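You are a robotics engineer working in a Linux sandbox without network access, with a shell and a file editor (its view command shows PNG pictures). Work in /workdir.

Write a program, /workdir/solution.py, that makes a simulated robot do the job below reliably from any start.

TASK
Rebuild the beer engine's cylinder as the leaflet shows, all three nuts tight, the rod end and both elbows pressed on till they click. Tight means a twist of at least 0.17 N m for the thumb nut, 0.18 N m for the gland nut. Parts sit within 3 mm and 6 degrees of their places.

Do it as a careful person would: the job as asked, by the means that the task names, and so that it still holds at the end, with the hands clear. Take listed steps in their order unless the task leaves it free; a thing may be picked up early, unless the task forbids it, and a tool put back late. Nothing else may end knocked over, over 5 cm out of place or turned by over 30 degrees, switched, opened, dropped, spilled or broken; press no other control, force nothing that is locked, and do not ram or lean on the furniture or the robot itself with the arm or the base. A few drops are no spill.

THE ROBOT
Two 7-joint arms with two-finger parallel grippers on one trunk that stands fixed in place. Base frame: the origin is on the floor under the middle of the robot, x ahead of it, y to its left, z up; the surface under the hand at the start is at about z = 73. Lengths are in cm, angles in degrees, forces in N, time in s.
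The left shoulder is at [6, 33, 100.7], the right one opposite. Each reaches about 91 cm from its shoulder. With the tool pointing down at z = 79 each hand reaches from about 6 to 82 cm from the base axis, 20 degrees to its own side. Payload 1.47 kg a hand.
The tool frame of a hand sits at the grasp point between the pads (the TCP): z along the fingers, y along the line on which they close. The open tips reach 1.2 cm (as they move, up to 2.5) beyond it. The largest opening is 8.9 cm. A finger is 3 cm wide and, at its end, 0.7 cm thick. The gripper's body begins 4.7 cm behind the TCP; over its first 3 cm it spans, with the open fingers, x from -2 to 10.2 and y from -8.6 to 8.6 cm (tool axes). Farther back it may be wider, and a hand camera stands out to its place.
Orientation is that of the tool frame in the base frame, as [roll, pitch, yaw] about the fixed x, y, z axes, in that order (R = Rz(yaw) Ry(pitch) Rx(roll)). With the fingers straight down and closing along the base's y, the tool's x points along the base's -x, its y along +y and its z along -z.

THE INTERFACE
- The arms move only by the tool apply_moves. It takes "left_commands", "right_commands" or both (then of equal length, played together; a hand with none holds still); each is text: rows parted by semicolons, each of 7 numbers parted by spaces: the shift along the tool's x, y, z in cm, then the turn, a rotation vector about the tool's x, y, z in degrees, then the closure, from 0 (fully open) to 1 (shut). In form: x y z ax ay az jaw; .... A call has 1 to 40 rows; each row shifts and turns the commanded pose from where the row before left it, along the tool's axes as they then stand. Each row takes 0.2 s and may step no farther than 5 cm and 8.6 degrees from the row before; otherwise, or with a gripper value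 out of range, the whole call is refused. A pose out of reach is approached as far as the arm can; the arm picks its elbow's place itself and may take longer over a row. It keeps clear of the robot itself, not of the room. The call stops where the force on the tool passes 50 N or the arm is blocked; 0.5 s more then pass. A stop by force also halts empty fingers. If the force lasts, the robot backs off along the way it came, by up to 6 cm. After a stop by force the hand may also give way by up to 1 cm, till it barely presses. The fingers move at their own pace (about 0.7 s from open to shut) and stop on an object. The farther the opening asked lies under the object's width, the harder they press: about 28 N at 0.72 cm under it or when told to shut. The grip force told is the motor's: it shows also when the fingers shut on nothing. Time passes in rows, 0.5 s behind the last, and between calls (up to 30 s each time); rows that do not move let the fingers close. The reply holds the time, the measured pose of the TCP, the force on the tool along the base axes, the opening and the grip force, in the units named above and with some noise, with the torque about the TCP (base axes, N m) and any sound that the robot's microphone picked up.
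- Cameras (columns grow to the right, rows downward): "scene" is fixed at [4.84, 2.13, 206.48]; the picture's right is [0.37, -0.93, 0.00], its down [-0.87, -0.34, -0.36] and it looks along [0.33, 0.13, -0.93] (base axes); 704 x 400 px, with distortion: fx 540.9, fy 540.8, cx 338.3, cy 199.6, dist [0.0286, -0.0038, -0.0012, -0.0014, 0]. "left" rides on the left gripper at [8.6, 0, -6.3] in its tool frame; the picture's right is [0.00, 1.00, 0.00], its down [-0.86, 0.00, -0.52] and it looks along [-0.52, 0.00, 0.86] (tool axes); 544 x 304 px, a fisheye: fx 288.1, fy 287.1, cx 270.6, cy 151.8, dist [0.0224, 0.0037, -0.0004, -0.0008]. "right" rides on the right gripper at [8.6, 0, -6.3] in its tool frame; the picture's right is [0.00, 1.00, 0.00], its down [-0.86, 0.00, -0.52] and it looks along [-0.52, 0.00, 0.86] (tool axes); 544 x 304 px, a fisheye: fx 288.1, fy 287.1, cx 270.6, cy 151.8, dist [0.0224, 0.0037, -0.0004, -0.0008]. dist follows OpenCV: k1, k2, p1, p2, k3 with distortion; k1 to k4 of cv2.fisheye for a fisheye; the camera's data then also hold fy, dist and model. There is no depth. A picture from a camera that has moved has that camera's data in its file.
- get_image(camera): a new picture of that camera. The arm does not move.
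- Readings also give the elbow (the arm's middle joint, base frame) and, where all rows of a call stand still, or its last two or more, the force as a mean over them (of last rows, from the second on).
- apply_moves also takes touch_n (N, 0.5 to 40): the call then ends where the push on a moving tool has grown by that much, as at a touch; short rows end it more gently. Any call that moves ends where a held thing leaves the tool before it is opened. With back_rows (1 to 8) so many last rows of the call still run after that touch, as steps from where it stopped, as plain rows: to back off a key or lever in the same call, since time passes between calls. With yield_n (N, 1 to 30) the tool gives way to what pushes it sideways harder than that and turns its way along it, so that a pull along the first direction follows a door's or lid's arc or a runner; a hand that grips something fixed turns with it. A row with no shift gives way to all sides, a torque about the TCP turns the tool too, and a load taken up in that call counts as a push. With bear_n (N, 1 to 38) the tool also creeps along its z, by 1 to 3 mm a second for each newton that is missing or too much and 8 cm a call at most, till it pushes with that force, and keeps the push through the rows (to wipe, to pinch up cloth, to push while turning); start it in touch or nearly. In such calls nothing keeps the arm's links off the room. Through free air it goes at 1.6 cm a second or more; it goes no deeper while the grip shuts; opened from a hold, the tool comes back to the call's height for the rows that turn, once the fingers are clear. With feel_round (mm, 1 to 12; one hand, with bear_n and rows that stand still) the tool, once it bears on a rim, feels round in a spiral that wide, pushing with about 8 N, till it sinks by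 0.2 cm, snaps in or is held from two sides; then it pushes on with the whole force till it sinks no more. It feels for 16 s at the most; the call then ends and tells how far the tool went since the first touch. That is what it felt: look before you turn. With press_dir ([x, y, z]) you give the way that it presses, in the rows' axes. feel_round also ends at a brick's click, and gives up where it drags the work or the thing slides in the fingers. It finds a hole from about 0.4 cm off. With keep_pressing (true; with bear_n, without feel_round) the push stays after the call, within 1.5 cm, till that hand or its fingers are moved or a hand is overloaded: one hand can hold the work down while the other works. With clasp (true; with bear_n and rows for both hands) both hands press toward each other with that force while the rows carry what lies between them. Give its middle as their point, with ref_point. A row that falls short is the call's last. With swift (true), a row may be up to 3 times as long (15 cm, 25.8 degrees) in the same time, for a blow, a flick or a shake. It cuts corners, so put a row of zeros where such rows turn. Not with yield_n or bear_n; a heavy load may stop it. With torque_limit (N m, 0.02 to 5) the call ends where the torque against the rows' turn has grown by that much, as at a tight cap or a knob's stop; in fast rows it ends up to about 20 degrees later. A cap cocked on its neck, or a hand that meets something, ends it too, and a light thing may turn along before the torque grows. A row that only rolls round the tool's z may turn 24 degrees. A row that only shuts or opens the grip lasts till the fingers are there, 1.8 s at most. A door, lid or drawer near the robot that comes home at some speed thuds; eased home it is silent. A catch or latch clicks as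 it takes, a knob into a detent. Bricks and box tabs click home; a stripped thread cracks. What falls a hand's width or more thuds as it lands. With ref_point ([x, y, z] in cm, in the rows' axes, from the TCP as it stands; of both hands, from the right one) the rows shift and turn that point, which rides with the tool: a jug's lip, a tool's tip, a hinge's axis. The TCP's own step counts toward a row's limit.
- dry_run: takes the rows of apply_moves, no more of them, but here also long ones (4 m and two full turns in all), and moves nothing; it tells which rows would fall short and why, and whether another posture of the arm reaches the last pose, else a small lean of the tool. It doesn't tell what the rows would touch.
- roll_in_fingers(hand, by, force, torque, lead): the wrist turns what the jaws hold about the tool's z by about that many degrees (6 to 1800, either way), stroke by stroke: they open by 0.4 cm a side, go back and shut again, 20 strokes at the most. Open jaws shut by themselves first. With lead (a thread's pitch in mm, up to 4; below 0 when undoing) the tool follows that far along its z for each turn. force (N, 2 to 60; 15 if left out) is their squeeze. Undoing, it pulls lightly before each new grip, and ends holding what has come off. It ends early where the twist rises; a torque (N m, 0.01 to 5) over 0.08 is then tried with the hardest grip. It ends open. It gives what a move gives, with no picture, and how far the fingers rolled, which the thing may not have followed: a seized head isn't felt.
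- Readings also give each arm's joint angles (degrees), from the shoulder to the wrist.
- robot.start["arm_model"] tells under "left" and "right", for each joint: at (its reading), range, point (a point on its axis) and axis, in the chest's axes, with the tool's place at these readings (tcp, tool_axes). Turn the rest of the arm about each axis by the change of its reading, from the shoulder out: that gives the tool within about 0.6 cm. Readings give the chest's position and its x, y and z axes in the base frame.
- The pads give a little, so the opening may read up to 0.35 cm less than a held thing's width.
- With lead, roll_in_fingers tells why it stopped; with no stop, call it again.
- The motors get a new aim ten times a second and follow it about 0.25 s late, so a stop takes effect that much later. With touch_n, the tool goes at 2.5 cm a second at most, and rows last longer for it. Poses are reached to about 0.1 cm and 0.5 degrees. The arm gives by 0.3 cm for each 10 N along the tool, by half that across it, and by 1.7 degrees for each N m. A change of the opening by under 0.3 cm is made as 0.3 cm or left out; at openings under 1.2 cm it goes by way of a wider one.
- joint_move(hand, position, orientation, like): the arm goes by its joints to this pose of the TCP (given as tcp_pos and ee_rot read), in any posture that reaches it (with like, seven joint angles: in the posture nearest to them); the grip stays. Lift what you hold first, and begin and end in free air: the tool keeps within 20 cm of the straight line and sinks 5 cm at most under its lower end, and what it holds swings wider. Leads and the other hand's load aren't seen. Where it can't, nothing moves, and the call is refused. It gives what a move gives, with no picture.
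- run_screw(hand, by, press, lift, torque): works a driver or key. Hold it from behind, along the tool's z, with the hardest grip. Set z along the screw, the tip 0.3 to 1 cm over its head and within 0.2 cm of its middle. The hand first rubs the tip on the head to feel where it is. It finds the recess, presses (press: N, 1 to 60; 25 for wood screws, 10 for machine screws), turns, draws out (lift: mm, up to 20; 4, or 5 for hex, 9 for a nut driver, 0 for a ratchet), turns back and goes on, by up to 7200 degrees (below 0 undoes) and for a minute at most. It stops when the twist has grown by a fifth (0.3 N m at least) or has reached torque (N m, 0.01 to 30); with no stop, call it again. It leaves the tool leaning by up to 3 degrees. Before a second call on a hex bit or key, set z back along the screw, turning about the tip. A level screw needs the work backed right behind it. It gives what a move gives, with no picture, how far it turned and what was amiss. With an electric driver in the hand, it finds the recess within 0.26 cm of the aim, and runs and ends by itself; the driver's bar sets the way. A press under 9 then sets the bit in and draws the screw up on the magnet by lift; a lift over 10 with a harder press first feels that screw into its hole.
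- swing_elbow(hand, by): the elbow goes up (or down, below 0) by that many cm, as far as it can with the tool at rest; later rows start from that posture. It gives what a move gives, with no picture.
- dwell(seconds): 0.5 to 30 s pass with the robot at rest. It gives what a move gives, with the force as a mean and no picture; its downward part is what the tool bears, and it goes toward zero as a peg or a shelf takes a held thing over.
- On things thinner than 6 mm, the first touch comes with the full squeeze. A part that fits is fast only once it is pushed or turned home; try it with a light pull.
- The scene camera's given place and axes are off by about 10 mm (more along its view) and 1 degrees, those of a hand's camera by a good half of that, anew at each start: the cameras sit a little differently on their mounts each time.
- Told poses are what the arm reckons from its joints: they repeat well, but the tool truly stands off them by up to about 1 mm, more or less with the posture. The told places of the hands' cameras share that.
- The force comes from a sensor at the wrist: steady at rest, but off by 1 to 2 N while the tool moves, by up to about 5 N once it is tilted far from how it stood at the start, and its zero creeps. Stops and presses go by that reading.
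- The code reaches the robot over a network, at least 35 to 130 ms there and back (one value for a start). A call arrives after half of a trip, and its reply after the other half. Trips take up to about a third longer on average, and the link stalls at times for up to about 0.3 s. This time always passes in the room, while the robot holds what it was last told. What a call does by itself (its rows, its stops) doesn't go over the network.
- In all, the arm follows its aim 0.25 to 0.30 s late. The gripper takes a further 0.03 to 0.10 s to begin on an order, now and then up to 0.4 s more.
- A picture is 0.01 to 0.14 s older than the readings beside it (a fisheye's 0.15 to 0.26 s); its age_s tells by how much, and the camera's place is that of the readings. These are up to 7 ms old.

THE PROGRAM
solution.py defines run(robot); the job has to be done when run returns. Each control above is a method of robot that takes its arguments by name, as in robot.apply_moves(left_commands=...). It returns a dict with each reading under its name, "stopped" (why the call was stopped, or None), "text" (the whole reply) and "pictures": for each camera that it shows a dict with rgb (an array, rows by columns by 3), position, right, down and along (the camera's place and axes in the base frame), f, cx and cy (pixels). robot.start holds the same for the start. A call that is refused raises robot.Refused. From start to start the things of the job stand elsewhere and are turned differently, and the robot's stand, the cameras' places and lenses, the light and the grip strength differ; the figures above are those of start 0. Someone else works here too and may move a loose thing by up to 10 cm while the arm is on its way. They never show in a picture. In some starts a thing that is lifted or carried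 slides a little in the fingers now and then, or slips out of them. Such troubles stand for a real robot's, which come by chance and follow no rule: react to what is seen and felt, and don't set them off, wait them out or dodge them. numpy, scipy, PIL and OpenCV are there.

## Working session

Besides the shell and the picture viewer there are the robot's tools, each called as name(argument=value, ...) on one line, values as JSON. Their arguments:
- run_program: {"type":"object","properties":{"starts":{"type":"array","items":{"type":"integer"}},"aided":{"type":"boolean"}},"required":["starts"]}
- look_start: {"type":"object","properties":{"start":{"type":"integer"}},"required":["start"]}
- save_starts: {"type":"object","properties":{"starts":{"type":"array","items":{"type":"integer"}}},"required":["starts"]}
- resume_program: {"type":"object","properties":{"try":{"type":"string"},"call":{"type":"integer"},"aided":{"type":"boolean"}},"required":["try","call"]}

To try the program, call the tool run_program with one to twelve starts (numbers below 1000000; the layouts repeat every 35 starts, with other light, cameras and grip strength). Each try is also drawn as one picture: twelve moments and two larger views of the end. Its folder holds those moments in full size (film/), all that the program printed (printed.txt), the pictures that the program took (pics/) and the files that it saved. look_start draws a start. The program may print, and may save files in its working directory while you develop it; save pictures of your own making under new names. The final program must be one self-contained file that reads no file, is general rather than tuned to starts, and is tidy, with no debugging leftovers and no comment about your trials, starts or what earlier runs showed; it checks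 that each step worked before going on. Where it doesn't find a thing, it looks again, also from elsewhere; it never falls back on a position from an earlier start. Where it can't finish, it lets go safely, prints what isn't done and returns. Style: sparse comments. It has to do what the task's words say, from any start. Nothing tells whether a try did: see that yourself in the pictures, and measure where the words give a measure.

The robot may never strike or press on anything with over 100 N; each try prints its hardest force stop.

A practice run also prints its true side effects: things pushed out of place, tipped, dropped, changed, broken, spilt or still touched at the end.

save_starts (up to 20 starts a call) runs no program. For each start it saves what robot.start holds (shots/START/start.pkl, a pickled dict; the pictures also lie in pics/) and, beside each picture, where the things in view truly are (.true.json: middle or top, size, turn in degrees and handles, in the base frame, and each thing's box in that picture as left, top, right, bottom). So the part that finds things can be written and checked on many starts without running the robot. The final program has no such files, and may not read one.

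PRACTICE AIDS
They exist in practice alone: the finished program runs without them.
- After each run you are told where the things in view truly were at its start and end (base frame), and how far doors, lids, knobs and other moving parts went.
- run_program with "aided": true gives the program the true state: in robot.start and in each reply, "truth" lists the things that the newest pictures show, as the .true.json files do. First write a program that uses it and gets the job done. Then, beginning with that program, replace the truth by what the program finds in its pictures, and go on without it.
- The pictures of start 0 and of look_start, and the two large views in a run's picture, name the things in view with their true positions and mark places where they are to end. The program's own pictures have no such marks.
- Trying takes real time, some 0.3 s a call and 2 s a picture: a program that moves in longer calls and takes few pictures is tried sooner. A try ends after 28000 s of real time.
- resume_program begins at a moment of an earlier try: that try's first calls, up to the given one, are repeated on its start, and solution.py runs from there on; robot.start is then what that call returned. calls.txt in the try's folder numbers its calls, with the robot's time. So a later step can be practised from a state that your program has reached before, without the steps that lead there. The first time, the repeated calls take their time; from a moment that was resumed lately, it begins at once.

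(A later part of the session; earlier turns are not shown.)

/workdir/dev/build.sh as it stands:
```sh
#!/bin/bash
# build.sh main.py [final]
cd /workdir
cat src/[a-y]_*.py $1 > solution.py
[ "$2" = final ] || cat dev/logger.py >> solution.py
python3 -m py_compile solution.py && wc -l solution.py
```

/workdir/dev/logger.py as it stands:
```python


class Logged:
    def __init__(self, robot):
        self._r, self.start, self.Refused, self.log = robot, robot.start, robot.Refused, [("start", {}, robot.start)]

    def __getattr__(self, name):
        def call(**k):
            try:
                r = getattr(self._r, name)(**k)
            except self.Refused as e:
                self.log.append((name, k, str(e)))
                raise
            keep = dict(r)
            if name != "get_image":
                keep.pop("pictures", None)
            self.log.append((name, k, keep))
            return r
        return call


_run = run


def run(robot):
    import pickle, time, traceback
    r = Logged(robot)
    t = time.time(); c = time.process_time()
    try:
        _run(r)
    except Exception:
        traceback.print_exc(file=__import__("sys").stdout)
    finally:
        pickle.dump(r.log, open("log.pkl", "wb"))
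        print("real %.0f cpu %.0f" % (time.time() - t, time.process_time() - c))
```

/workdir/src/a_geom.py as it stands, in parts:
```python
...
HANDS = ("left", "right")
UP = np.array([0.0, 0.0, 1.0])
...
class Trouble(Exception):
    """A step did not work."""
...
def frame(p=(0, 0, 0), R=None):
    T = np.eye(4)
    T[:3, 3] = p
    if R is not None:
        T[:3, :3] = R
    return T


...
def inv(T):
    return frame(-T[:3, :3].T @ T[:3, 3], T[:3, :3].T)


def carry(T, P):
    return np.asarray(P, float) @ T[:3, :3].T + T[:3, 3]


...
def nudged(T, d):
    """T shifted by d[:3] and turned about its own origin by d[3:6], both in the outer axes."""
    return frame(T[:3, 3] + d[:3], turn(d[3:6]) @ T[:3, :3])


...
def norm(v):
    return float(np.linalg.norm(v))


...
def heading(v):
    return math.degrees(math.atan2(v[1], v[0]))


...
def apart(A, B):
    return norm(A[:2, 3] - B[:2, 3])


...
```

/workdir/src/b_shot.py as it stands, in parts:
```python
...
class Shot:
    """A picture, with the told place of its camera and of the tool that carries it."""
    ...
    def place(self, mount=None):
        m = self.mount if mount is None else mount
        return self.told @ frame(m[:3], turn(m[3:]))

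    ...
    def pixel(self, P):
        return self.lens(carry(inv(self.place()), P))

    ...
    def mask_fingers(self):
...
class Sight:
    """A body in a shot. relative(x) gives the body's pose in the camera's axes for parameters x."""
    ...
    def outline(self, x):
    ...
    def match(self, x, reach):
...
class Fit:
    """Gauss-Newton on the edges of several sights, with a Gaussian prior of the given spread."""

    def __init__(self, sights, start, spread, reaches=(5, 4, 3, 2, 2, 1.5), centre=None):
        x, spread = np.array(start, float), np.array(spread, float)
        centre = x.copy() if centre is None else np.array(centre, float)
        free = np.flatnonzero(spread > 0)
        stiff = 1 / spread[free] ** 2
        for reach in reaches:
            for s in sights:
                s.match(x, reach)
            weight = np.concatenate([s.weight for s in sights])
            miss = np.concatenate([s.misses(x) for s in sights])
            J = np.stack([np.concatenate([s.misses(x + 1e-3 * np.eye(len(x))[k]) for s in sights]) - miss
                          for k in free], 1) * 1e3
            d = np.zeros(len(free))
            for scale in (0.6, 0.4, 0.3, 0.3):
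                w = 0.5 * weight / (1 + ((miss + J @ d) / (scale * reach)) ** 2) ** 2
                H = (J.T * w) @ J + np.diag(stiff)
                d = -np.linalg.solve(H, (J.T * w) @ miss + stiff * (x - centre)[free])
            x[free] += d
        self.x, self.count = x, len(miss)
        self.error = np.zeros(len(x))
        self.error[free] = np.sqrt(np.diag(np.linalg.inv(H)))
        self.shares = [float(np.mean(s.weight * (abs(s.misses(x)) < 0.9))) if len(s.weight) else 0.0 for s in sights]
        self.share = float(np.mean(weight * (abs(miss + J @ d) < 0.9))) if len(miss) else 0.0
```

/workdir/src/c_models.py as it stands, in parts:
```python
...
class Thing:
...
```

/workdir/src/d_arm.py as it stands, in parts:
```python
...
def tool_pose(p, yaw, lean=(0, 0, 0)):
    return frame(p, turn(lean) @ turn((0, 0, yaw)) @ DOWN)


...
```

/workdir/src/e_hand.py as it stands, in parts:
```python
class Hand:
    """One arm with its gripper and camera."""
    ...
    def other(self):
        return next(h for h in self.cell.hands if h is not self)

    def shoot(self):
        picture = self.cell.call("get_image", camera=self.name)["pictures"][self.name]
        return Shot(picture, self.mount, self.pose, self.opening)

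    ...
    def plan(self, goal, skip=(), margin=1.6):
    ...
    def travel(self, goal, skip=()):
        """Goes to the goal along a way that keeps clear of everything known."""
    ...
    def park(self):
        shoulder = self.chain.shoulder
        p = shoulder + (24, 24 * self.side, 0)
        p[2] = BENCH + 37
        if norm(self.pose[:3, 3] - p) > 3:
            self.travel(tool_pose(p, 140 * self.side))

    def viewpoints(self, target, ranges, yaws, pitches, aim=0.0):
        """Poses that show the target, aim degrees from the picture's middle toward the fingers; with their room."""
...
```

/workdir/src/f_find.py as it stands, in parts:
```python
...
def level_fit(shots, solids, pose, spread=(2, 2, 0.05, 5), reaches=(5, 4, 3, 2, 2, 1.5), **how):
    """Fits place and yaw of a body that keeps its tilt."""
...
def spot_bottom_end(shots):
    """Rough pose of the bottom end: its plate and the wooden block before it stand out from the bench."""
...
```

View /tmp/m.png

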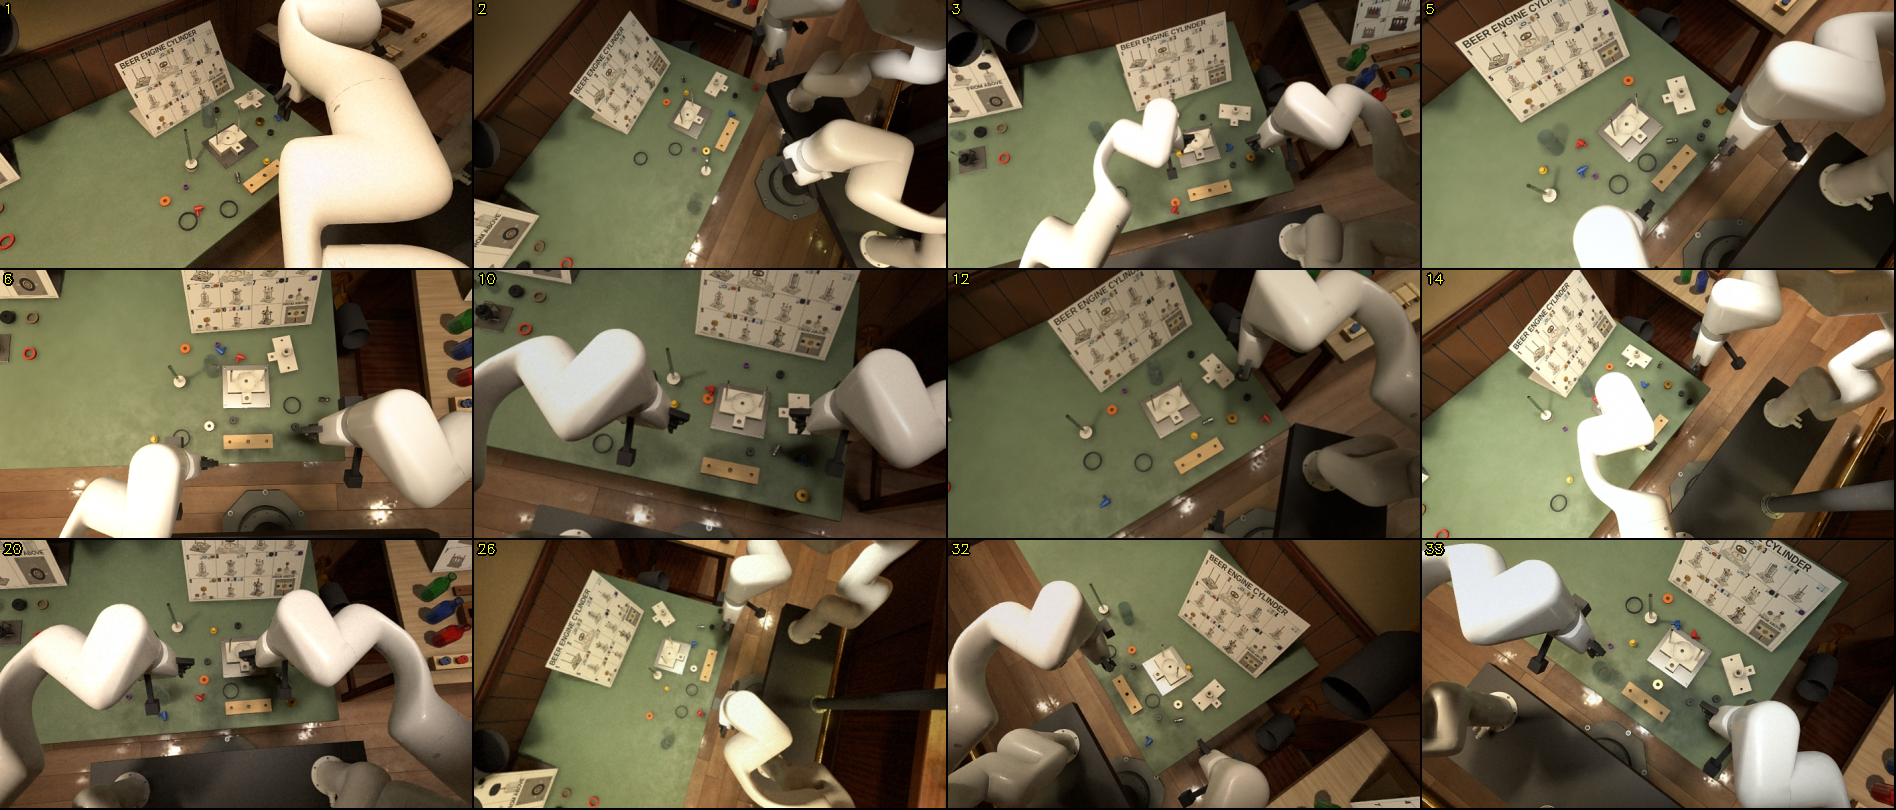

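```bash
cd /workdir; python3 - <<'E'
s=open('src/e_hand.py').read()
s=s.replace('''        p = shoulder + (24, 24 * self.side, 0)
        p[2] = BENCH + 37
        if norm(self.pose[:3, 3] - p) > 3:
            self.travel(tool_pose(p, 140 * self.side))''','''        p = shoulder + (24, 10 * self.side, 0)
        p[2] = BENCH + 37
        if norm(self.pose[:3, 3] - p) > 3:
            self.travel(tool_pose(p, 110 * self.side))''')
open('src/e_hand.py','w').write(s)
E
cat > src/g_cell.py <<'E'


# ---------------------------------------------------------------- the workplace

def calibrate(shots, pose):
    """Fits the mount of a hand's camera together with the bottom end's pose as that hand finds it."""
    def posed(x):
        return nudged(pose, np.r_[x[6:9], 0, 0, x[9]])

    mount = shots[0].mount
    x = np.r_[mount, 0, 0, 0, 0]
    spread = [0.6] * 6 + [2, 2, 0.04, 3]
    sights = [Sight(s, BOTTOM_END, lambda x, s=s: inv(s.place(x[:6])) @ posed(x)) for s in shots]
    for s in sights:
        alone = level_fit([s.shot], BOTTOM_END, pose, (2, 2, 1, 3), (14, 12, 10, 8, 7, 6, 5, 4, 3, 2, 2, 1.5))
        s.outline(x)
        s.target = s.shot.pixel(carry(alone.pose, s.P))
        s.weight = np.full(len(s.P), float(alone.share > 0.4))
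    x = Fit(sights, x, spread, (6, 4), centre=np.zeros(10), matched=True).x
    fit = Fit(sights, x, spread, (3, 2, 2, 1.5, 1.5), centre=np.zeros(10))
    mount[:] = fit.x[:6]
    for s in shots:
        s.mask_fingers()
    fit.pose = posed(fit.x)
    return fit


class Cell:
    def __init__(self, robot):
        self.robot, self.reply = robot, robot.start
        chest = frame(self.reply["chest position"], np.array(self.reply["chest axes"], float).T)
        self.hands = [Hand(self, name, robot.start["arm_model"][name], chest) for name in HANDS]
        self.workers = []
        self.things = []
        self.floor = BENCH + 24
        self.base = Thing("bottom end", BOTTOM_END)

    def call(self, name, **arguments):
        reply = getattr(self.robot, name)(**arguments)
        if "left_tcp_pos" in reply:
            self.reply = reply
        return reply

    def balls(self, skip=()):
        return np.vstack([np.zeros((0, 4))] + [t.balls() for t in self.things if t.pose is not None and t not in skip])

    def overview(self):
        return Shot(self.call("get_image", camera="scene")["pictures"]["scene"], np.zeros(6))

    def find_bottom_end(self):
        pictures = self.robot.start["pictures"]
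        shots = [Shot(pictures["scene"], np.zeros(6))] + [Shot(pictures[h.name], h.mount, h.pose) for h in self.hands]
        fit = spot_bottom_end(shots)
        if fit.share < 0.5:
            for hand in self.hands:
                hand.park()
            fit = spot_bottom_end([self.overview()] + [hand.shoot() for hand in self.hands])
        if fit.share < 0.4:
            raise Trouble("the bottom end is not to be seen")
        self.base.pose = frame((*fit.pose[:2, 3], BENCH), fit.pose[:3, :3])
        self.things.append(self.base)

    def look_down(self, hand, target, yaw, pitch=0):
        """A picture of the target from above the tallest things, taken as nearly as asked."""
        yaws = yaw + np.arange(-45, 46, 15)
        views = hand.viewpoints(target, (30, 33, 36, 40), yaws, np.arange(-10, 51, 10))
        views.sort(key=lambda v: v[0][0] / 3 + abs(v[0][1] - yaw) / 12 + abs(v[0][2] - pitch) / 10 - 2 * v[2])
        for _, pose, _ in views[:3]:
            if hand.plan(pose) is not None:
                hand.travel(pose)
                return [hand.shoot()]
        return []

    def survey(self):
        self.find_bottom_end()
        self.workers = [h for h in self.hands if apart(frame(h.chain.shoulder), self.base.pose) < 80]
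        shots = []
        for hand in self.workers:
            hand.other.park()
            ahead = heading(self.base.pose[:3, 3] - hand.chain.shoulder)
            mine = []
            for yaw, pitch in ((45, 0), (90, 30), (135, 0), (180, 30), (225, 10), (270, 20)):
                mine += self.look_down(hand, self.base.pose[:3, 3] + 4 * UP, ahead + hand.side * yaw, pitch)
            fit = calibrate(mine, self.base.pose)
            print(hand.name, len(mine), fit.x.round(2), fit.error.round(3), np.round(fit.shares, 2))
            hand.base = self.base.pose = fit.pose
            for x, y in ((-14, 28), (10, 28), (10, -18), (-14, -18)):
                target = carry(self.base.pose, (x, y, 0))
                if min(self.workers, key=lambda h: norm(h.chain.shoulder - target)) is hand:
                    ahead = heading(target - hand.chain.shoulder)
                    mine += self.look_down(hand, target, ahead + hand.side * (90 if x > 0 else 180), 20)
            shots += mine
        return shots
E
python3 - <<'E'
s=open('/workdir/src/b_shot.py').read()
s=s.replace("centre=None):\n        x, spread","centre=None, matched=False):\n        x, spread")
s=s.replace("""            for s in sights:
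                s.match(x, reach)""","""            for s in () if matched else sights:
                s.match(x, reach)""")
open('/workdir/src/b_shot.py','w').write(s)
E
cat > dev/m_survey.py <<'E'


def run(robot):
    np.set_printoptions(precision=3, suppress=True, linewidth=170)
    cell = Cell(robot)
    shots = cell.survey()
    for h in cell.hands:
        h.park()
    cell.overview()
E
bash dev/build.sh dev/m_survey.py
```

```text
1056 solution.py
```

run_program(starts=[35], aided=true)

```text
start 35: the program ran to its end; ended at 62 s after 36 calls; force stops 0; side effects: none; picture: runs/007_start35/film.png
truly, at the start (base frame, cm): inlet valve middle [47.2, 40.0, 74.4], turned -147.0 degrees; barrel seal middle [41.7, 14.6, 73.3], turned 73.0 degrees; barrel seal middle [57.6, 29.5, 73.3], turned -148.0 degrees; cylinder barrel middle [51.0, 47.3, 78.9], turned 37.0 degrees; piston middle [47.4, 28.6, 83.5], turned -165.0 degrees; piston flap middle [65.4, 31.5, 73.4], turned -110.0 degrees; top end middle [64.4, -8.4, 75.2], turned -97.0 degrees; rod seal middle [41.6, 36.3, 73.5], turned -23.0 degrees; thumb nut middle [52.0, -2.4, 73.9], turned -12.0 degrees; thumb nut middle [67.3, 16.7, 73.9], turned -175.0 degrees; gland nut middle [39.5, -9.5, 74.0], turned -113.0 degrees; rod end middle [42.1, 7.8, 73.9], turned 0.0 degrees; inlet elbow middle [40.5, -18.9, 73.7], turned -121.0 degrees; outlet elbow middle [31.7, 30.3, 73.7], turned 5.0 degrees
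truly, at the end (base frame, cm): inlet valve middle [47.2, 40.0, 74.4], turned -147.0 degrees; barrel seal middle [41.7, 14.6, 73.3], turned 73.0 degrees; barrel seal middle [57.6, 29.5, 73.3], turned -148.0 degrees; cylinder barrel middle [51.0, 47.3, 78.9], turned 37.0 degrees; piston middle [47.4, 28.6, 83.5], turned -165.0 degrees; piston flap middle [65.4, 31.5, 73.4], turned -110.0 degrees; top end middle [64.4, -8.4, 75.2], turned -97.0 degrees; rod seal middle [41.6, 36.3, 73.5], turned -23.0 degrees; thumb nut middle [52.0, -2.4, 73.9], turned -12.0 degrees; thumb nut middle [67.3, 16.7, 73.9], turned -175.0 degrees; gland nut middle [39.5, -9.5, 74.0], turned -113.0 degrees; rod end middle [42.1, 7.8, 73.9], turned 0.0 degrees; inlet elbow middle [40.5, -18.9, 73.7], turned -121.0 degrees; outlet elbow middle [31.7, 30.3, 73.7], turned 5.0 degrees; blue stopper middle [46.3, -58.5, 76.4], turned 90.0 degrees; red stopper middle [46.3, -64.5, 76.4], turned 90.0 degrees
left 6 [ 0.19  0.01 -0.89  0.15  0.61  0.14  1.24 -0.78  0.03 -0.57] [0.061 0.052 0.044 0.083 0.095 0.211 0.008 0.009 0.028 0.23 ] [0.82 0.78 0.88 0.85 0.76 0.83]
right 6 [-0.57  0.81  1.55  0.18 -0.17 -0.13  0.18 -0.02  0.02  0.52] [0.042 0.038 0.041 0.064 0.074 0.259 0.007 0.008 0.03  0.278] [0.78 0.81 0.86 0.82 0.83 0.81]
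real 60 cpu 4
```

run_program(starts=[36,37,38,39,40,41,42,43,44,45,46,47], aided=true)

```text
start 36: the program ran to its end; ended at 61 s after 36 calls; force stops 0; side effects: none; picture: runs/008_start36/film.png
truly, at the start (base frame, cm): inlet valve middle [44.7, 12.3, 74.4], turned -113.0 degrees; barrel seal middle [39.6, 33.7, 73.3], turned -111.0 degrees; barrel seal middle [44.5, 46.1, 73.3], turned -141.0 degrees; cylinder barrel middle [73.3, 16.9, 78.9], turned 74.0 degrees; piston middle [60.2, 34.0, 83.5], turned -117.0 degrees; piston flap middle [54.7, 48.2, 73.4], turned 40.0 degrees; top end middle [71.4, -4.6, 75.2], turned -89.0 degrees; rod seal middle [54.7, 40.1, 73.5], turned -126.0 degrees; thumb nut middle [53.8, 1.5, 73.9], turned 150.0 degrees; thumb nut middle [76.6, 10.5, 73.9], turned -164.0 degrees; gland nut middle [60.6, 0.8, 74.0], turned 48.0 degrees; rod end middle [46.1, 24.4, 73.9], turned 153.0 degrees; inlet elbow middle [57.9, -6.4, 73.7], turned 35.0 degrees; outlet elbow middle [44.8, 41.3, 73.7], turned 155.0 degrees
truly, at the end (base frame, cm): inlet valve middle [44.7, 12.3, 74.4], turned -113.0 degrees; barrel seal middle [39.6, 33.7, 73.3], turned -111.0 degrees; barrel seal middle [44.5, 46.1, 73.3], turned -141.0 degrees; cylinder barrel middle [73.3, 16.9, 78.9], turned 74.0 degrees; piston middle [60.2, 34.0, 83.5], turned -117.0 degrees; piston flap middle [54.7, 48.2, 73.4], turned 40.0 degrees; top end middle [71.4, -4.6, 75.2], turned -89.0 degrees; rod seal middle [54.7, 40.1, 73.5], turned -126.0 degrees; thumb nut middle [53.8, 1.5, 73.9], turned 150.0 degrees; thumb nut middle [76.6, 10.5, 73.9], turned -164.0 degrees; gland nut middle [60.6, 0.8, 74.0], turned 48.0 degrees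; rod end middle [46.1, 24.4, 73.9], turned 153.0 degrees; inlet elbow middle [57.9, -6.4, 73.7], turned 35.0 degrees; outlet elbow middle [44.8, 41.3, 73.7], turned 155.0 degrees; blue stopper middle [51.3, -53.5, 76.4], turned 90.0 degrees; red stopper middle [51.3, -59.5, 76.4], turned 90.0 degrees
left 6 [-0.06  0.19 -0.4   0.17 -0.34  0.49 -0.83  0.25  0.02 -0.52] [0.055 0.051 0.042 0.082 0.088 0.21  0.008 0.008 0.029 0.23 ] [0.79 0.6  0.84 0.76 0.79 0.75]
right 6 [ 0.05 -0.2  -0.47 -0.42  0.12 -0.15  0.06 -0.01  0.    0.39] [0.052 0.047 0.052 0.074 0.082 0.275 0.01  0.01  0.032 0.292] [0.75 0.68 0.68 0.75 0.71 0.75]
real 71 cpu 4

start 37: the program ran to its end; ended at 47 s after 24 calls; force stops 0; side effects: none; picture: runs/008_start37/film.png
truly, at the start (base frame, cm): inlet valve middle [55.7, -53.2, 74.4], turned -31.0 degrees; barrel seal middle [68.4, -28.6, 73.3], turned -131.0 degrees; barrel seal middle [83.9, -29.0, 73.3], turned 157.0 degrees; cylinder barrel middle [67.7, -2.0, 78.9], turned 38.0 degrees; piston middle [58.6, -14.7, 83.5], turned -4.0 degrees; piston flap middle [66.1, -51.8, 73.4], turned 79.0 degrees; top end middle [39.6, -52.5, 75.2], turned -137.0 degrees; rod seal middle [60.5, -25.8, 73.5], turned 96.0 degrees; thumb nut middle [64.6, -58.1, 73.9], turned -115.0 degrees; thumb nut middle [34.0, -45.0, 73.9], turned -118.0 degrees; gland nut middle [55.7, -23.1, 74.0], turned -48.0 degrees; rod end middle [55.0, -61.4, 73.9], turned -92.0 degrees; inlet elbow middle [38.6, -36.8, 73.7], turned 166.0 degrees; outlet elbow middle [23.2, -45.6, 73.7], turned 4.0 degrees
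truly, at the end (base frame, cm): inlet valve middle [55.7, -53.2, 74.4], turned -31.0 degrees; barrel seal middle [68.4, -28.6, 73.3], turned -131.0 degrees; barrel seal middle [83.9, -29.0, 73.3], turned 157.0 degrees; cylinder barrel middle [67.7, -2.0, 78.9], turned 38.0 degrees; piston middle [58.6, -14.7, 83.5], turned -4.0 degrees; piston flap middle [66.1, -51.8, 73.4], turned 79.0 degrees; top end middle [39.6, -52.5, 75.2], turned -137.0 degrees; rod seal middle [60.5, -25.8, 73.5], turned 96.0 degrees; thumb nut middle [64.6, -58.1, 73.9], turned -115.0 degrees; thumb nut middle [34.0, -45.0, 73.9], turned -118.0 degrees; gland nut middle [55.7, -23.1, 74.0], turned -48.0 degrees; rod end middle [55.0, -61.4, 73.9], turned -92.0 degrees; inlet elbow middle [38.6, -36.8, 73.7], turned 166.0 degrees; outlet elbow middle [23.2, -45.6, 73.7], turned 4.0 degrees
right 6 [ 0.43 -0.11 -0.07  0.27  0.16 -0.19  0.38  0.51  0.01 -0.34] [0.056 0.046 0.042 0.074 0.09  0.219 0.007 0.008 0.027 0.236] [0.74 0.69 0.83 0.74 0.81 0.85]
real 52 cpu 3

start 38: the program ran to its end; ended at 63 s after 36 calls; force stops 0; side effects: none; picture: runs/008_start38/film.png
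truly, at the start (base frame, cm): inlet valve middle [47.4, -0.5, 75.0], turned 146.0 degrees; barrel seal middle [47.5, 8.5, 73.3], turned -67.0 degrees; barrel seal middle [38.1, 25.1, 73.3], turned 81.0 degrees; cylinder barrel middle [62.2, 28.1, 78.9], turned 26.0 degrees; piston middle [63.7, -2.4, 83.5], turned -145.0 degrees; piston flap middle [29.8, 5.4, 73.4], turned 6.0 degrees; top end middle [58.1, -26.2, 75.2], turned -110.0 degrees; rod seal middle [65.6, 8.1, 73.5], turned 85.0 degrees; thumb nut middle [60.6, -13.5, 73.9], turned -75.0 degrees; thumb nut middle [38.5, -19.5, 73.9], turned 151.0 degrees; gland nut middle [39.7, -26.9, 74.0], turned 27.0 degrees; rod end middle [40.8, -35.5, 73.9], turned -149.0 degrees; inlet elbow middle [45.8, -19.7, 73.7], turned 33.0 degrees; outlet elbow middle [27.1, 5.7, 74.2], turned 170.0 degrees
truly, at the end (base frame, cm): inlet valve middle [47.4, -0.5, 75.0], turned 146.0 degrees; barrel seal middle [47.5, 8.5, 73.3], turned -67.0 degrees; barrel seal middle [38.1, 25.1, 73.3], turned 81.0 degrees; cylinder barrel middle [62.2, 28.1, 78.9], turned 26.0 degrees; piston middle [63.7, -2.4, 83.5], turned -145.0 degrees; piston flap middle [29.8, 5.4, 73.4], turned 6.0 degrees; top end middle [58.1, -26.2, 75.2], turned -110.0 degrees; rod seal middle [65.6, 8.1, 73.5], turned 85.0 degrees; thumb nut middle [60.6, -13.5, 73.9], turned -75.0 degrees; thumb nut middle [38.5, -19.5, 73.9], turned 151.0 degrees; gland nut middle [39.7, -26.9, 74.0], turned 27.0 degrees; rod end middle [40.8, -35.5, 73.9], turned -149.0 degrees; inlet elbow middle [45.8, -19.7, 73.7], turned 33.0 degrees; outlet elbow middle [27.1, 5.7, 74.2], turned 170.0 degrees
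left 6 [ 0.04  0.07  1.25  0.3   0.14 -0.43 -0.45  0.24  0.03  0.28] [0.053 0.039 0.04  0.067 0.089 0.238 0.007 0.007 0.028 0.256] [0.78 0.77 0.71 0.69 0.74 0.83]
right 6 [ 0.24  0.12 -0.06  0.73  0.01 -0.26 -0.04 -0.01  0.05 -0.29] [0.059 0.046 0.042 0.074 0.095 0.23  0.007 0.007 0.027 0.25 ] [0.74 0.67 0.84 0.77 0.78 0.82]
real 73 cpu 5

start 39: the program ran to its end; ended at 64 s after 36 calls; force stops 0; side effects: none; picture: runs/008_start39/film.png
truly, at the start (base frame, cm): inlet valve middle [48.8, -31.8, 74.4], turned 110.0 degrees; barrel seal middle [47.5, 11.3, 73.3], turned -67.0 degrees; barrel seal middle [60.0, 32.8, 73.3], turned -138.0 degrees; cylinder barrel middle [49.0, 37.6, 78.9], turned 39.0 degrees; piston middle [64.7, 16.0, 83.5], turned -22.0 degrees; piston flap middle [53.1, 20.4, 73.4], turned -9.0 degrees; top end middle [70.1, -21.6, 75.2], turned 77.0 degrees; rod seal middle [52.6, 26.3, 73.5], turned 135.0 degrees; thumb nut middle [49.0, -20.8, 73.9], turned 12.0 degrees; thumb nut middle [58.4, -18.0, 73.9], turned -140.0 degrees; gland nut middle [65.4, 7.7, 74.0], turned 80.0 degrees; rod end middle [52.3, -15.4, 73.9], turned -47.0 degrees; inlet elbow middle [56.1, -33.6, 73.7], turned -49.0 degrees; outlet elbow middle [54.0, 3.0, 74.3], turned -78.0 degrees
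truly, at the end (base frame, cm): inlet valve middle [48.8, -31.8, 74.4], turned 110.0 degrees; barrel seal middle [47.5, 11.3, 73.3], turned -67.0 degrees; barrel seal middle [60.0, 32.8, 73.3], turned -138.0 degrees; cylinder barrel middle [49.0, 37.6, 78.9], turned 39.0 degrees; piston middle [64.7, 16.0, 83.5], turned -22.0 degrees; piston flap middle [53.1, 20.4, 73.4], turned -9.0 degrees; top end middle [70.1, -21.6, 75.2], turned 77.0 degrees; rod seal middle [52.6, 26.3, 73.5], turned 135.0 degrees; thumb nut middle [49.0, -20.8, 73.9], turned 12.0 degrees; thumb nut middle [58.4, -18.0, 73.9], turned -140.0 degrees; gland nut middle [65.4, 7.7, 74.0], turned 80.0 degrees; rod end middle [52.3, -15.4, 73.9], turned -47.0 degrees; inlet elbow middle [56.1, -33.6, 73.7], turned -49.0 degrees; outlet elbow middle [54.0, 3.0, 74.3], turned -78.0 degrees
left 6 [-0.31  0.62 -1.21 -0.5   0.13  0.06 -0.05  2.41 -0.   -0.2 ] [0.054 0.049 0.051 0.076 0.089 0.291 0.014 0.009 0.032 0.313] [0.72 0.58 0.72 0.65 0.73 0.65]
right 6 [-0.95 -0.7   1.04 -0.1  -0.11  0.19 -0.05 -0.05  0.03  0.01] [0.061 0.043 0.043 0.073 0.098 0.264 0.008 0.007 0.029 0.284] [0.7  0.55 0.8  0.61 0.71 0.7 ]
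real 70 cpu 4

start 40: the program ran to its end; ended at 60 s after 36 calls; force stops 0; side effects: none; picture: runs/008_start40/film.png
truly, at the start (base frame, cm): inlet valve middle [74.5, 24.5, 74.4], turned 147.0 degrees; barrel seal middle [53.2, 1.2, 73.3], turned 34.0 degrees; barrel seal middle [55.0, 12.0, 73.3], turned 84.0 degrees; cylinder barrel middle [77.2, 17.0, 78.9], turned 148.0 degrees; piston middle [67.1, 28.1, 83.5], turned -30.0 degrees; piston flap middle [76.7, -15.0, 73.4], turned -152.0 degrees; top end middle [61.1, -21.5, 75.2], turned 148.0 degrees; rod seal middle [61.9, 15.2, 73.5], turned -5.0 degrees; thumb nut middle [47.9, -20.9, 73.9], turned 154.0 degrees; thumb nut middle [46.2, -16.2, 73.9], turned 99.0 degrees; gland nut middle [47.4, -28.0, 74.0], turned -171.0 degrees; rod end middle [52.1, -9.3, 73.9], turned -128.0 degrees; inlet elbow middle [65.4, 16.5, 73.7], turned 163.0 degrees; outlet elbow middle [72.0, 11.3, 73.7], turned 104.0 degrees
truly, at the end (base frame, cm): inlet valve middle [74.5, 24.5, 74.4], turned 147.0 degrees; barrel seal middle [53.2, 1.2, 73.3], turned 34.0 degrees; barrel seal middle [55.0, 12.0, 73.3], turned 84.0 degrees; cylinder barrel middle [77.2, 17.0, 78.9], turned 148.0 degrees; piston middle [67.1, 28.1, 83.5], turned -30.0 degrees; piston flap middle [76.7, -15.0, 73.4], turned -152.0 degrees; top end middle [61.1, -21.5, 75.2], turned 148.0 degrees; rod seal middle [61.9, 15.2, 73.5], turned -5.0 degrees; thumb nut middle [47.9, -20.9, 73.9], turned 154.0 degrees; thumb nut middle [46.2, -16.2, 73.9], turned 99.0 degrees; gland nut middle [47.4, -28.0, 74.0], turned -171.0 degrees; rod end middle [52.1, -9.3, 73.9], turned -128.0 degrees; inlet elbow middle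 [65.4, 16.5, 73.7], turned 163.0 degrees; outlet elbow middle [72.0, 11.3, 73.7], turned 104.0 degrees
left 6 [-0.06 -0.29  0.47  0.39  0.43  0.08 -0.83 -1.29  0.02  0.9 ] [0.043 0.041 0.041 0.067 0.068 0.228 0.01  0.007 0.027 0.249] [0.77 0.75 0.8  0.78 0.77 0.79]
right 6 [ 0.29 -0.57 -0.31 -0.61  0.2  -0.2  -0.14 -0.03  0.01 -0.11] [0.057 0.049 0.048 0.077 0.09  0.29  0.009 0.008 0.032 0.31 ] [0.69 0.64 0.73 0.7  0.75 0.78]
real 68 cpu 4

start 41: the program ran to its end; ended at 69 s after 37 calls; force stops 0; side effects: none; picture: runs/008_start41/film.png
truly, at the start (base frame, cm): inlet valve middle [47.3, 42.9, 74.4], turned -122.0 degrees; barrel seal middle [57.7, -3.4, 73.3], turned 21.0 degrees; barrel seal middle [47.5, 34.1, 73.3], turned 35.0 degrees; cylinder barrel middle [70.3, 23.1, 78.9], turned 165.0 degrees; piston middle [66.3, 34.3, 83.5], turned -59.0 degrees; piston flap middle [78.5, 32.7, 73.4], turned -165.0 degrees; top end middle [75.1, -0.3, 75.2], turned -169.0 degrees; rod seal middle [79.7, 21.5, 73.5], turned 61.0 degrees; thumb nut middle [50.4, -3.7, 73.9], turned 68.0 degrees; thumb nut middle [52.9, 16.8, 73.9], turned 118.0 degrees; gland nut middle [51.2, 24.6, 74.0], turned -52.0 degrees; rod end middle [59.3, -14.2, 73.9], turned -92.0 degrees; inlet elbow middle [77.9, 20.3, 73.7], turned -37.0 degrees; outlet elbow middle [74.1, 13.5, 73.7], turned 160.0 degrees
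truly, at the end (base frame, cm): inlet valve middle [47.3, 42.9, 74.4], turned -122.0 degrees; barrel seal middle [57.7, -3.4, 73.3], turned 21.0 degrees; barrel seal middle [47.5, 34.1, 73.3], turned 35.0 degrees; cylinder barrel middle [70.3, 23.1, 78.9], turned 165.0 degrees; piston middle [66.3, 34.3, 83.5], turned -59.0 degrees; piston flap middle [78.5, 32.7, 73.4], turned -165.0 degrees; top end middle [75.1, -0.3, 75.2], turned -169.0 degrees; rod seal middle [79.7, 21.5, 73.5], turned 61.0 degrees; thumb nut middle [50.4, -3.7, 73.9], turned 68.0 degrees; thumb nut middle [52.9, 16.8, 73.9], turned 118.0 degrees; gland nut middle [51.2, 24.6, 74.0], turned -52.0 degrees; rod end middle [59.3, -14.2, 73.9], turned -92.0 degrees; inlet elbow middle [77.9, 20.3, 73.7], turned -37.0 degrees; outlet elbow middle [74.1, 13.5, 73.7], turned 160.0 degrees
left 6 [ 0.51  0.1  -0.66  0.08  0.47  0.04 -0.68  2.17  0.02 -0.58] [0.058 0.043 0.044 0.07  0.092 0.261 0.013 0.009 0.03  0.277] [0.7  0.5  0.83 0.69 0.73 0.69]
right 6 [-0.71 -0.27  0.38  0.09  0.28  0.29 -0.12 -0.12  0.02  0.31] [0.037 0.044 0.045 0.072 0.063 0.233 0.009 0.009 0.029 0.256] [0.7  0.63 0.59 0.65 0.69 0.54]
real 76 cpu 4

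start 42: the program ran to its end; ended at 60 s after 36 calls; force stops 0; side effects: none; picture: runs/008_start42/film.png
truly, at the start (base frame, cm): inlet valve middle [47.7, 28.3, 74.4], turned 89.0 degrees; barrel seal middle [62.5, 46.2, 73.3], turned -163.0 degrees; barrel seal middle [64.3, 34.3, 73.3], turned -176.0 degrees; cylinder barrel middle [54.6, 22.5, 78.9], turned 75.0 degrees; piston middle [47.1, 10.7, 83.5], turned 85.0 degrees; piston flap middle [42.6, 32.9, 73.4], turned 177.0 degrees; top end middle [68.0, -2.3, 75.2], turned -107.0 degrees; rod seal middle [66.4, 25.4, 73.5], turned 70.0 degrees; thumb nut middle [48.3, -12.9, 73.9], turned 124.0 degrees; thumb nut middle [71.1, 14.8, 73.9], turned 76.0 degrees; gland nut middle [39.0, -3.9, 74.0], turned 128.0 degrees; rod end middle [49.9, -6.4, 73.9], turned -137.0 degrees; inlet elbow middle [71.8, 22.7, 73.7], turned 124.0 degrees; outlet elbow middle [51.2, 1.5, 73.7], turned -34.0 degrees
truly, at the end (base frame, cm): inlet valve middle [47.7, 28.3, 74.4], turned 89.0 degrees; barrel seal middle [62.5, 46.2, 73.3], turned -163.0 degrees; barrel seal middle [64.3, 34.3, 73.3], turned -176.0 degrees; cylinder barrel middle [54.6, 22.5, 78.9], turned 75.0 degrees; piston middle [47.1, 10.7, 83.5], turned 85.0 degrees; piston flap middle [42.6, 32.9, 73.4], turned 177.0 degrees; top end middle [68.0, -2.3, 75.2], turned -107.0 degrees; rod seal middle [66.4, 25.4, 73.5], turned 70.0 degrees; thumb nut middle [48.3, -12.9, 73.9], turned 124.0 degrees; thumb nut middle [71.1, 14.8, 73.9], turned 76.0 degrees; gland nut middle [39.0, -3.9, 74.0], turned 128.0 degrees; rod end middle [49.9, -6.4, 73.9], turned -137.0 degrees; inlet elbow middle [71.8, 22.7, 73.7], turned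 124.0 degrees; outlet elbow middle [51.2, 1.5, 73.7], turned -34.0 degrees; blue stopper middle [51.3, -58.5, 76.4], turned 90.0 degrees
left 6 [ 0.48 -0.29 -0.38  0.06 -0.39 -0.23 -0.72 -2.42  0.    1.14] [0.06  0.047 0.042 0.074 0.094 0.226 0.013 0.009 0.027 0.244] [0.67 0.5  0.85 0.7  0.77 0.74]
right 6 [ 0.05 -0.17 -1.34  0.06 -0.23  0.1  -0.05 -0.14  0.03  0.09] [0.054 0.05  0.052 0.079 0.083 0.28  0.01  0.009 0.034 0.301] [0.7  0.58 0.67 0.65 0.65 0.73]
real 66 cpu 4

start 43: the program ran to its end; ended at 63 s after 36 calls; force stops 0; side effects: none; picture: runs/008_start43/film.png
truly, at the start (base frame, cm): inlet valve middle [47.9, 17.5, 74.4], turned 31.0 degrees; barrel seal middle [54.1, 35.6, 73.3], turned 137.0 degrees; barrel seal middle [50.0, 24.8, 73.3], turned 38.0 degrees; cylinder barrel middle [66.6, 39.6, 78.9], turned -30.0 degrees; piston middle [45.4, 37.1, 83.5], turned -91.0 degrees; piston flap middle [42.3, 30.4, 73.4], turned -167.0 degrees; top end middle [65.6, -5.6, 75.2], turned -54.0 degrees; rod seal middle [54.3, 42.2, 73.5], turned 87.0 degrees; thumb nut middle [54.7, -15.2, 73.9], turned -69.0 degrees; thumb nut middle [36.6, 1.0, 73.9], turned -15.0 degrees; gland nut middle [43.3, -3.7, 74.0], turned -149.0 degrees; rod end middle [53.3, -0.9, 73.9], turned -52.0 degrees; inlet elbow middle [67.8, 19.5, 73.9], turned 58.0 degrees; outlet elbow middle [36.2, -8.4, 73.7], turned -86.0 degrees
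truly, at the end (base frame, cm): inlet valve middle [47.9, 17.5, 74.4], turned 31.0 degrees; barrel seal middle [54.1, 35.6, 73.3], turned 137.0 degrees; barrel seal middle [50.0, 24.8, 73.3], turned 38.0 degrees; cylinder barrel middle [66.6, 39.6, 78.9], turned -30.0 degrees; piston middle [45.4, 37.1, 83.5], turned -91.0 degrees; piston flap middle [42.3, 30.4, 73.4], turned -167.0 degrees; top end middle [65.6, -5.6, 75.2], turned -54.0 degrees; rod seal middle [54.3, 42.2, 73.5], turned 87.0 degrees; thumb nut middle [54.7, -15.2, 73.9], turned -69.0 degrees; thumb nut middle [36.6, 1.0, 73.9], turned -15.0 degrees; gland nut middle [43.3, -3.7, 74.0], turned -149.0 degrees; rod end middle [53.3, -0.9, 73.9], turned -52.0 degrees; inlet elbow middle [67.8, 19.5, 73.9], turned 58.0 degrees; outlet elbow middle [36.2, -8.4, 73.7], turned -86.0 degrees; blue stopper middle [51.3, -58.5, 76.4], turned 90.0 degrees; red stopper middle [51.3, -64.5, 76.4], turned 90.0 degrees
left 6 [ 0.19  0.4   0.63 -0.32 -0.17 -0.4   0.34  0.47  0.03  0.58] [0.058 0.047 0.042 0.078 0.096 0.221 0.008 0.008 0.028 0.238] [0.75 0.51 0.84 0.65 0.75 0.78]
right 6 [-0.42 -0.47  0.2  -0.18  0.35 -0.33  0.07  0.06  0.01  0.18] [0.053 0.05  0.052 0.079 0.085 0.307 0.01  0.01  0.033 0.324] [0.71 0.6  0.63 0.68 0.58 0.68]
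real 72 cpu 4

start 44: the program ran to its end; ended at 64 s after 36 calls; force stops 0; side effects: none; picture: runs/008_start44/film.png
truly, at the start (base frame, cm): inlet valve middle [52.3, 32.2, 74.4], turned 177.0 degrees; barrel seal middle [68.6, 27.6, 73.3], turned 130.0 degrees; barrel seal middle [54.6, 25.3, 73.3], turned -157.0 degrees; cylinder barrel middle [77.6, 26.6, 78.9], turned -81.0 degrees; piston middle [68.2, 47.5, 83.5], turned 180.0 degrees; piston flap middle [54.1, 9.0, 73.4], turned -68.0 degrees; top end middle [58.5, -7.0, 75.2], turned -110.0 degrees; rod seal middle [76.9, 32.8, 73.5], turned 118.0 degrees; thumb nut middle [43.7, -0.9, 73.9], turned 174.0 degrees; thumb nut middle [46.7, -14.4, 73.9], turned -128.0 degrees; gland nut middle [70.9, -6.2, 74.0], turned -43.0 degrees; rod end middle [45.5, -5.3, 73.9], turned 170.0 degrees; inlet elbow middle [40.9, 38.5, 73.7], turned -176.0 degrees; outlet elbow middle [75.8, 16.7, 73.7], turned -45.0 degrees
truly, at the end (base frame, cm): inlet valve middle [52.3, 32.2, 74.4], turned 177.0 degrees; barrel seal middle [68.6, 27.6, 73.3], turned 130.0 degrees; barrel seal middle [54.6, 25.3, 73.3], turned -157.0 degrees; cylinder barrel middle [77.6, 26.6, 78.9], turned -81.0 degrees; piston middle [68.2, 47.5, 83.5], turned 180.0 degrees; piston flap middle [54.1, 9.0, 73.4], turned -68.0 degrees; top end middle [58.5, -7.0, 75.2], turned -110.0 degrees; rod seal middle [76.9, 32.8, 73.5], turned 118.0 degrees; thumb nut middle [43.7, -0.9, 73.9], turned 174.0 degrees; thumb nut middle [46.7, -14.4, 73.9], turned -128.0 degrees; gland nut middle [70.9, -6.2, 74.0], turned -43.0 degrees; rod end middle [45.5, -5.3, 73.9], turned 170.0 degrees; inlet elbow middle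 [40.9, 38.5, 73.7], turned -176.0 degrees; outlet elbow middle [75.8, 16.7, 73.7], turned -45.0 degrees
left 6 [-0.45 -0.12 -0.08 -0.47  0.99  0.12  1.32  0.33  0.01 -1.12] [0.057 0.049 0.045 0.079 0.092 0.251 0.007 0.01  0.03  0.272] [0.68 0.5  0.74 0.62 0.76 0.69]
right 6 [-0.05 -0.03  0.24  0.32  0.59  0.09 -0.04  0.01  0.    0.85] [0.044 0.047 0.045 0.075 0.072 0.231 0.01  0.009 0.028 0.255] [0.7  0.7  0.68 0.7  0.61 0.58]
real 71 cpu 4

start 45: the program ran to its end; ended at 63 s after 36 calls; force stops 0; side effects: none; picture: runs/008_start45/film.png
truly, at the start (base frame, cm): inlet valve middle [52.0, 17.0, 74.4], turned 132.0 degrees; barrel seal middle [36.2, 34.8, 73.3], turned -23.0 degrees; barrel seal middle [47.4, 25.7, 73.3], turned -82.0 degrees; cylinder barrel middle [56.3, 29.2, 78.9], turned -68.0 degrees; piston middle [59.7, 19.0, 83.5], turned 103.0 degrees; piston flap middle [56.1, 7.4, 73.4], turned -14.0 degrees; top end middle [56.5, -18.5, 75.2], turned -172.0 degrees; rod seal middle [69.6, -2.0, 73.5], turned 39.0 degrees; thumb nut middle [42.4, -7.8, 73.9], turned 64.0 degrees; thumb nut middle [68.3, -12.8, 73.9], turned -138.0 degrees; gland nut middle [33.3, -23.5, 74.0], turned -118.0 degrees; rod end middle [44.2, -14.9, 73.9], turned 161.0 degrees; inlet elbow middle [42.6, -22.8, 73.7], turned 126.0 degrees; outlet elbow middle [58.6, 7.6, 73.9], turned 56.0 degrees
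truly, at the end (base frame, cm): inlet valve middle [52.0, 17.0, 74.4], turned 132.0 degrees; barrel seal middle [36.2, 34.8, 73.3], turned -23.0 degrees; barrel seal middle [47.4, 25.7, 73.3], turned -82.0 degrees; cylinder barrel middle [56.3, 29.2, 78.9], turned -68.0 degrees; piston middle [59.7, 19.0, 83.5], turned 103.0 degrees; piston flap middle [56.1, 7.4, 73.4], turned -14.0 degrees; top end middle [56.5, -18.5, 75.2], turned -172.0 degrees; rod seal middle [69.6, -2.0, 73.5], turned 39.0 degrees; thumb nut middle [42.4, -7.8, 73.9], turned 64.0 degrees; thumb nut middle [68.3, -12.8, 73.9], turned -138.0 degrees; gland nut middle [33.3, -23.5, 74.0], turned -118.0 degrees; rod end middle [44.2, -14.9, 73.9], turned 161.0 degrees; inlet elbow middle [42.6, -22.8, 73.7], turned 126.0 degrees; outlet elbow middle [58.6, 7.6, 73.9], turned 56.0 degrees
left 6 [-0.5  -0.19  0.34  0.26  0.17  0.22 -0.14 -0.37  0.03 -0.83] [0.063 0.051 0.046 0.082 0.1   0.265 0.008 0.008 0.029 0.287] [0.72 0.6  0.72 0.68 0.7  0.71]
right 6 [-0.28 -0.27 -0.29 -0.46 -0.23 -0.25 -0.09  0.05  0.01  0.73] [0.07  0.055 0.048 0.086 0.11  0.263 0.009 0.01  0.03  0.282] [0.58 0.41 0.76 0.56 0.67 0.64]
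real 73 cpu 5

start 46: the program ran to its end; ended at 62 s after 36 calls; force stops 0; side effects: none; picture: runs/008_start46/film.png
truly, at the start (base frame, cm): inlet valve middle [58.1, 36.8, 74.4], turned 73.0 degrees; barrel seal middle [52.3, 14.9, 73.3], turned 146.0 degrees; barrel seal middle [56.9, 28.8, 73.3], turned -103.0 degrees; cylinder barrel middle [64.3, 20.2, 78.9], turned 161.0 degrees; piston middle [67.3, 36.1, 83.5], turned -77.0 degrees; piston flap middle [65.6, 28.1, 73.4], turned 8.0 degrees; top end middle [64.9, -12.7, 75.2], turned 126.0 degrees; rod seal middle [77.7, 40.3, 73.5], turned -87.0 degrees; thumb nut middle [52.5, -7.9, 73.9], turned 65.0 degrees; thumb nut middle [49.1, -19.4, 73.9], turned 109.0 degrees; gland nut middle [51.3, 4.5, 74.0], turned -133.0 degrees; rod end middle [44.0, -8.3, 73.9], turned -57.0 degrees; inlet elbow middle [51.1, 19.4, 73.7], turned -115.0 degrees; outlet elbow middle [44.8, -12.6, 73.7], turned -14.0 degrees
truly, at the end (base frame, cm): inlet valve middle [58.1, 36.8, 74.4], turned 73.0 degrees; barrel seal middle [52.3, 14.9, 73.3], turned 146.0 degrees; barrel seal middle [56.9, 28.8, 73.3], turned -103.0 degrees; cylinder barrel middle [64.3, 20.2, 78.9], turned 161.0 degrees; piston middle [67.3, 36.1, 83.5], turned -77.0 degrees; piston flap middle [65.6, 28.1, 73.4], turned 8.0 degrees; top end middle [64.9, -12.7, 75.2], turned 126.0 degrees; rod seal middle [77.7, 40.3, 73.5], turned -87.0 degrees; thumb nut middle [52.5, -7.9, 73.9], turned 65.0 degrees; thumb nut middle [49.1, -19.4, 73.9], turned 109.0 degrees; gland nut middle [51.3, 4.5, 74.0], turned -133.0 degrees; rod end middle [44.0, -8.3, 73.9], turned -57.0 degrees; inlet elbow middle [51.1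, 19.4, 73.7], turned -115.0 degrees; outlet elbow middle [44.8, -12.6, 73.7], turned -14.0 degrees
left 6 [ 0.35 -0.3  -0.06 -0.73 -0.27 -0.19 -0.43 -1.92  0.01 -1.63] [0.06  0.043 0.045 0.07  0.095 0.267 0.013 0.009 0.03  0.282] [0.61 0.54 0.74 0.68 0.75 0.69]
right 6 [-0.52  0.45 -1.03 -0.03  0.37 -0.33  0.02  0.01 -0.01  0.86] [0.05  0.048 0.05  0.074 0.081 0.297 0.009 0.009 0.033 0.311] [0.68 0.64 0.7  0.72 0.83 0.74]
real 68 cpu 4

start 47: the program ran to its end; ended at 47 s after 24 calls; force stops 0; side effects: none; picture: runs/008_start47/film.png
truly, at the start (base frame, cm): inlet valve middle [47.4, -33.5, 74.4], turned -79.0 degrees; barrel seal middle [61.2, -21.0, 73.3], turned 103.0 degrees; barrel seal middle [77.2, -17.4, 73.3], turned 4.0 degrees; cylinder barrel middle [65.2, -50.2, 78.9], turned -36.0 degrees; piston middle [81.7, -25.4, 83.5], turned -140.0 degrees; piston flap middle [76.6, -35.3, 73.4], turned -43.0 degrees; top end middle [45.9, -57.2, 75.2], turned 145.0 degrees; rod seal middle [74.7, -43.1, 73.5], turned 151.0 degrees; thumb nut middle [33.2, -51.1, 73.9], turned -110.0 degrees; thumb nut middle [55.7, -62.2, 73.9], turned -143.0 degrees; gland nut middle [36.7, -42.3, 74.0], turned -18.0 degrees; rod end middle [44.4, -39.5, 73.9], turned 39.0 degrees; inlet elbow middle [69.5, -6.5, 73.7], turned -39.0 degrees; outlet elbow middle [25.8, -44.7, 73.7], turned 50.0 degrees
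truly, at the end (base frame, cm): inlet valve middle [47.4, -33.5, 74.4], turned -79.0 degrees; barrel seal middle [61.2, -21.0, 73.3], turned 103.0 degrees; barrel seal middle [77.2, -17.4, 73.3], turned 4.0 degrees; cylinder barrel middle [65.2, -50.2, 78.9], turned -36.0 degrees; piston middle [81.7, -25.4, 83.5], turned -140.0 degrees; piston flap middle [76.6, -35.3, 73.4], turned -43.0 degrees; top end middle [45.9, -57.2, 75.2], turned 145.0 degrees; rod seal middle [74.7, -43.1, 73.5], turned 151.0 degrees; thumb nut middle [33.2, -51.1, 73.9], turned -110.0 degrees; thumb nut middle [55.7, -62.2, 73.9], turned -143.0 degrees; gland nut middle [36.7, -42.3, 74.0], turned -18.0 degrees; rod end middle [44.4, -39.5, 73.9], turned 39.0 degrees; inlet elbow middle [69.5, -6.5, 73.7], turned -39.0 degrees; outlet elbow middle [25.8, -44.7, 73.7], turned 50.0 degrees
right 6 [-0.83 -0.21 -0.47 -0.18 -0.25 -0.04 -0.25 -1.02  0.02 -0.03] [0.061 0.042 0.043 0.07  0.096 0.223 0.009 0.008 0.028 0.241] [0.77 0.67 0.86 0.73 0.77 0.84]
real 50 cpu 3
```

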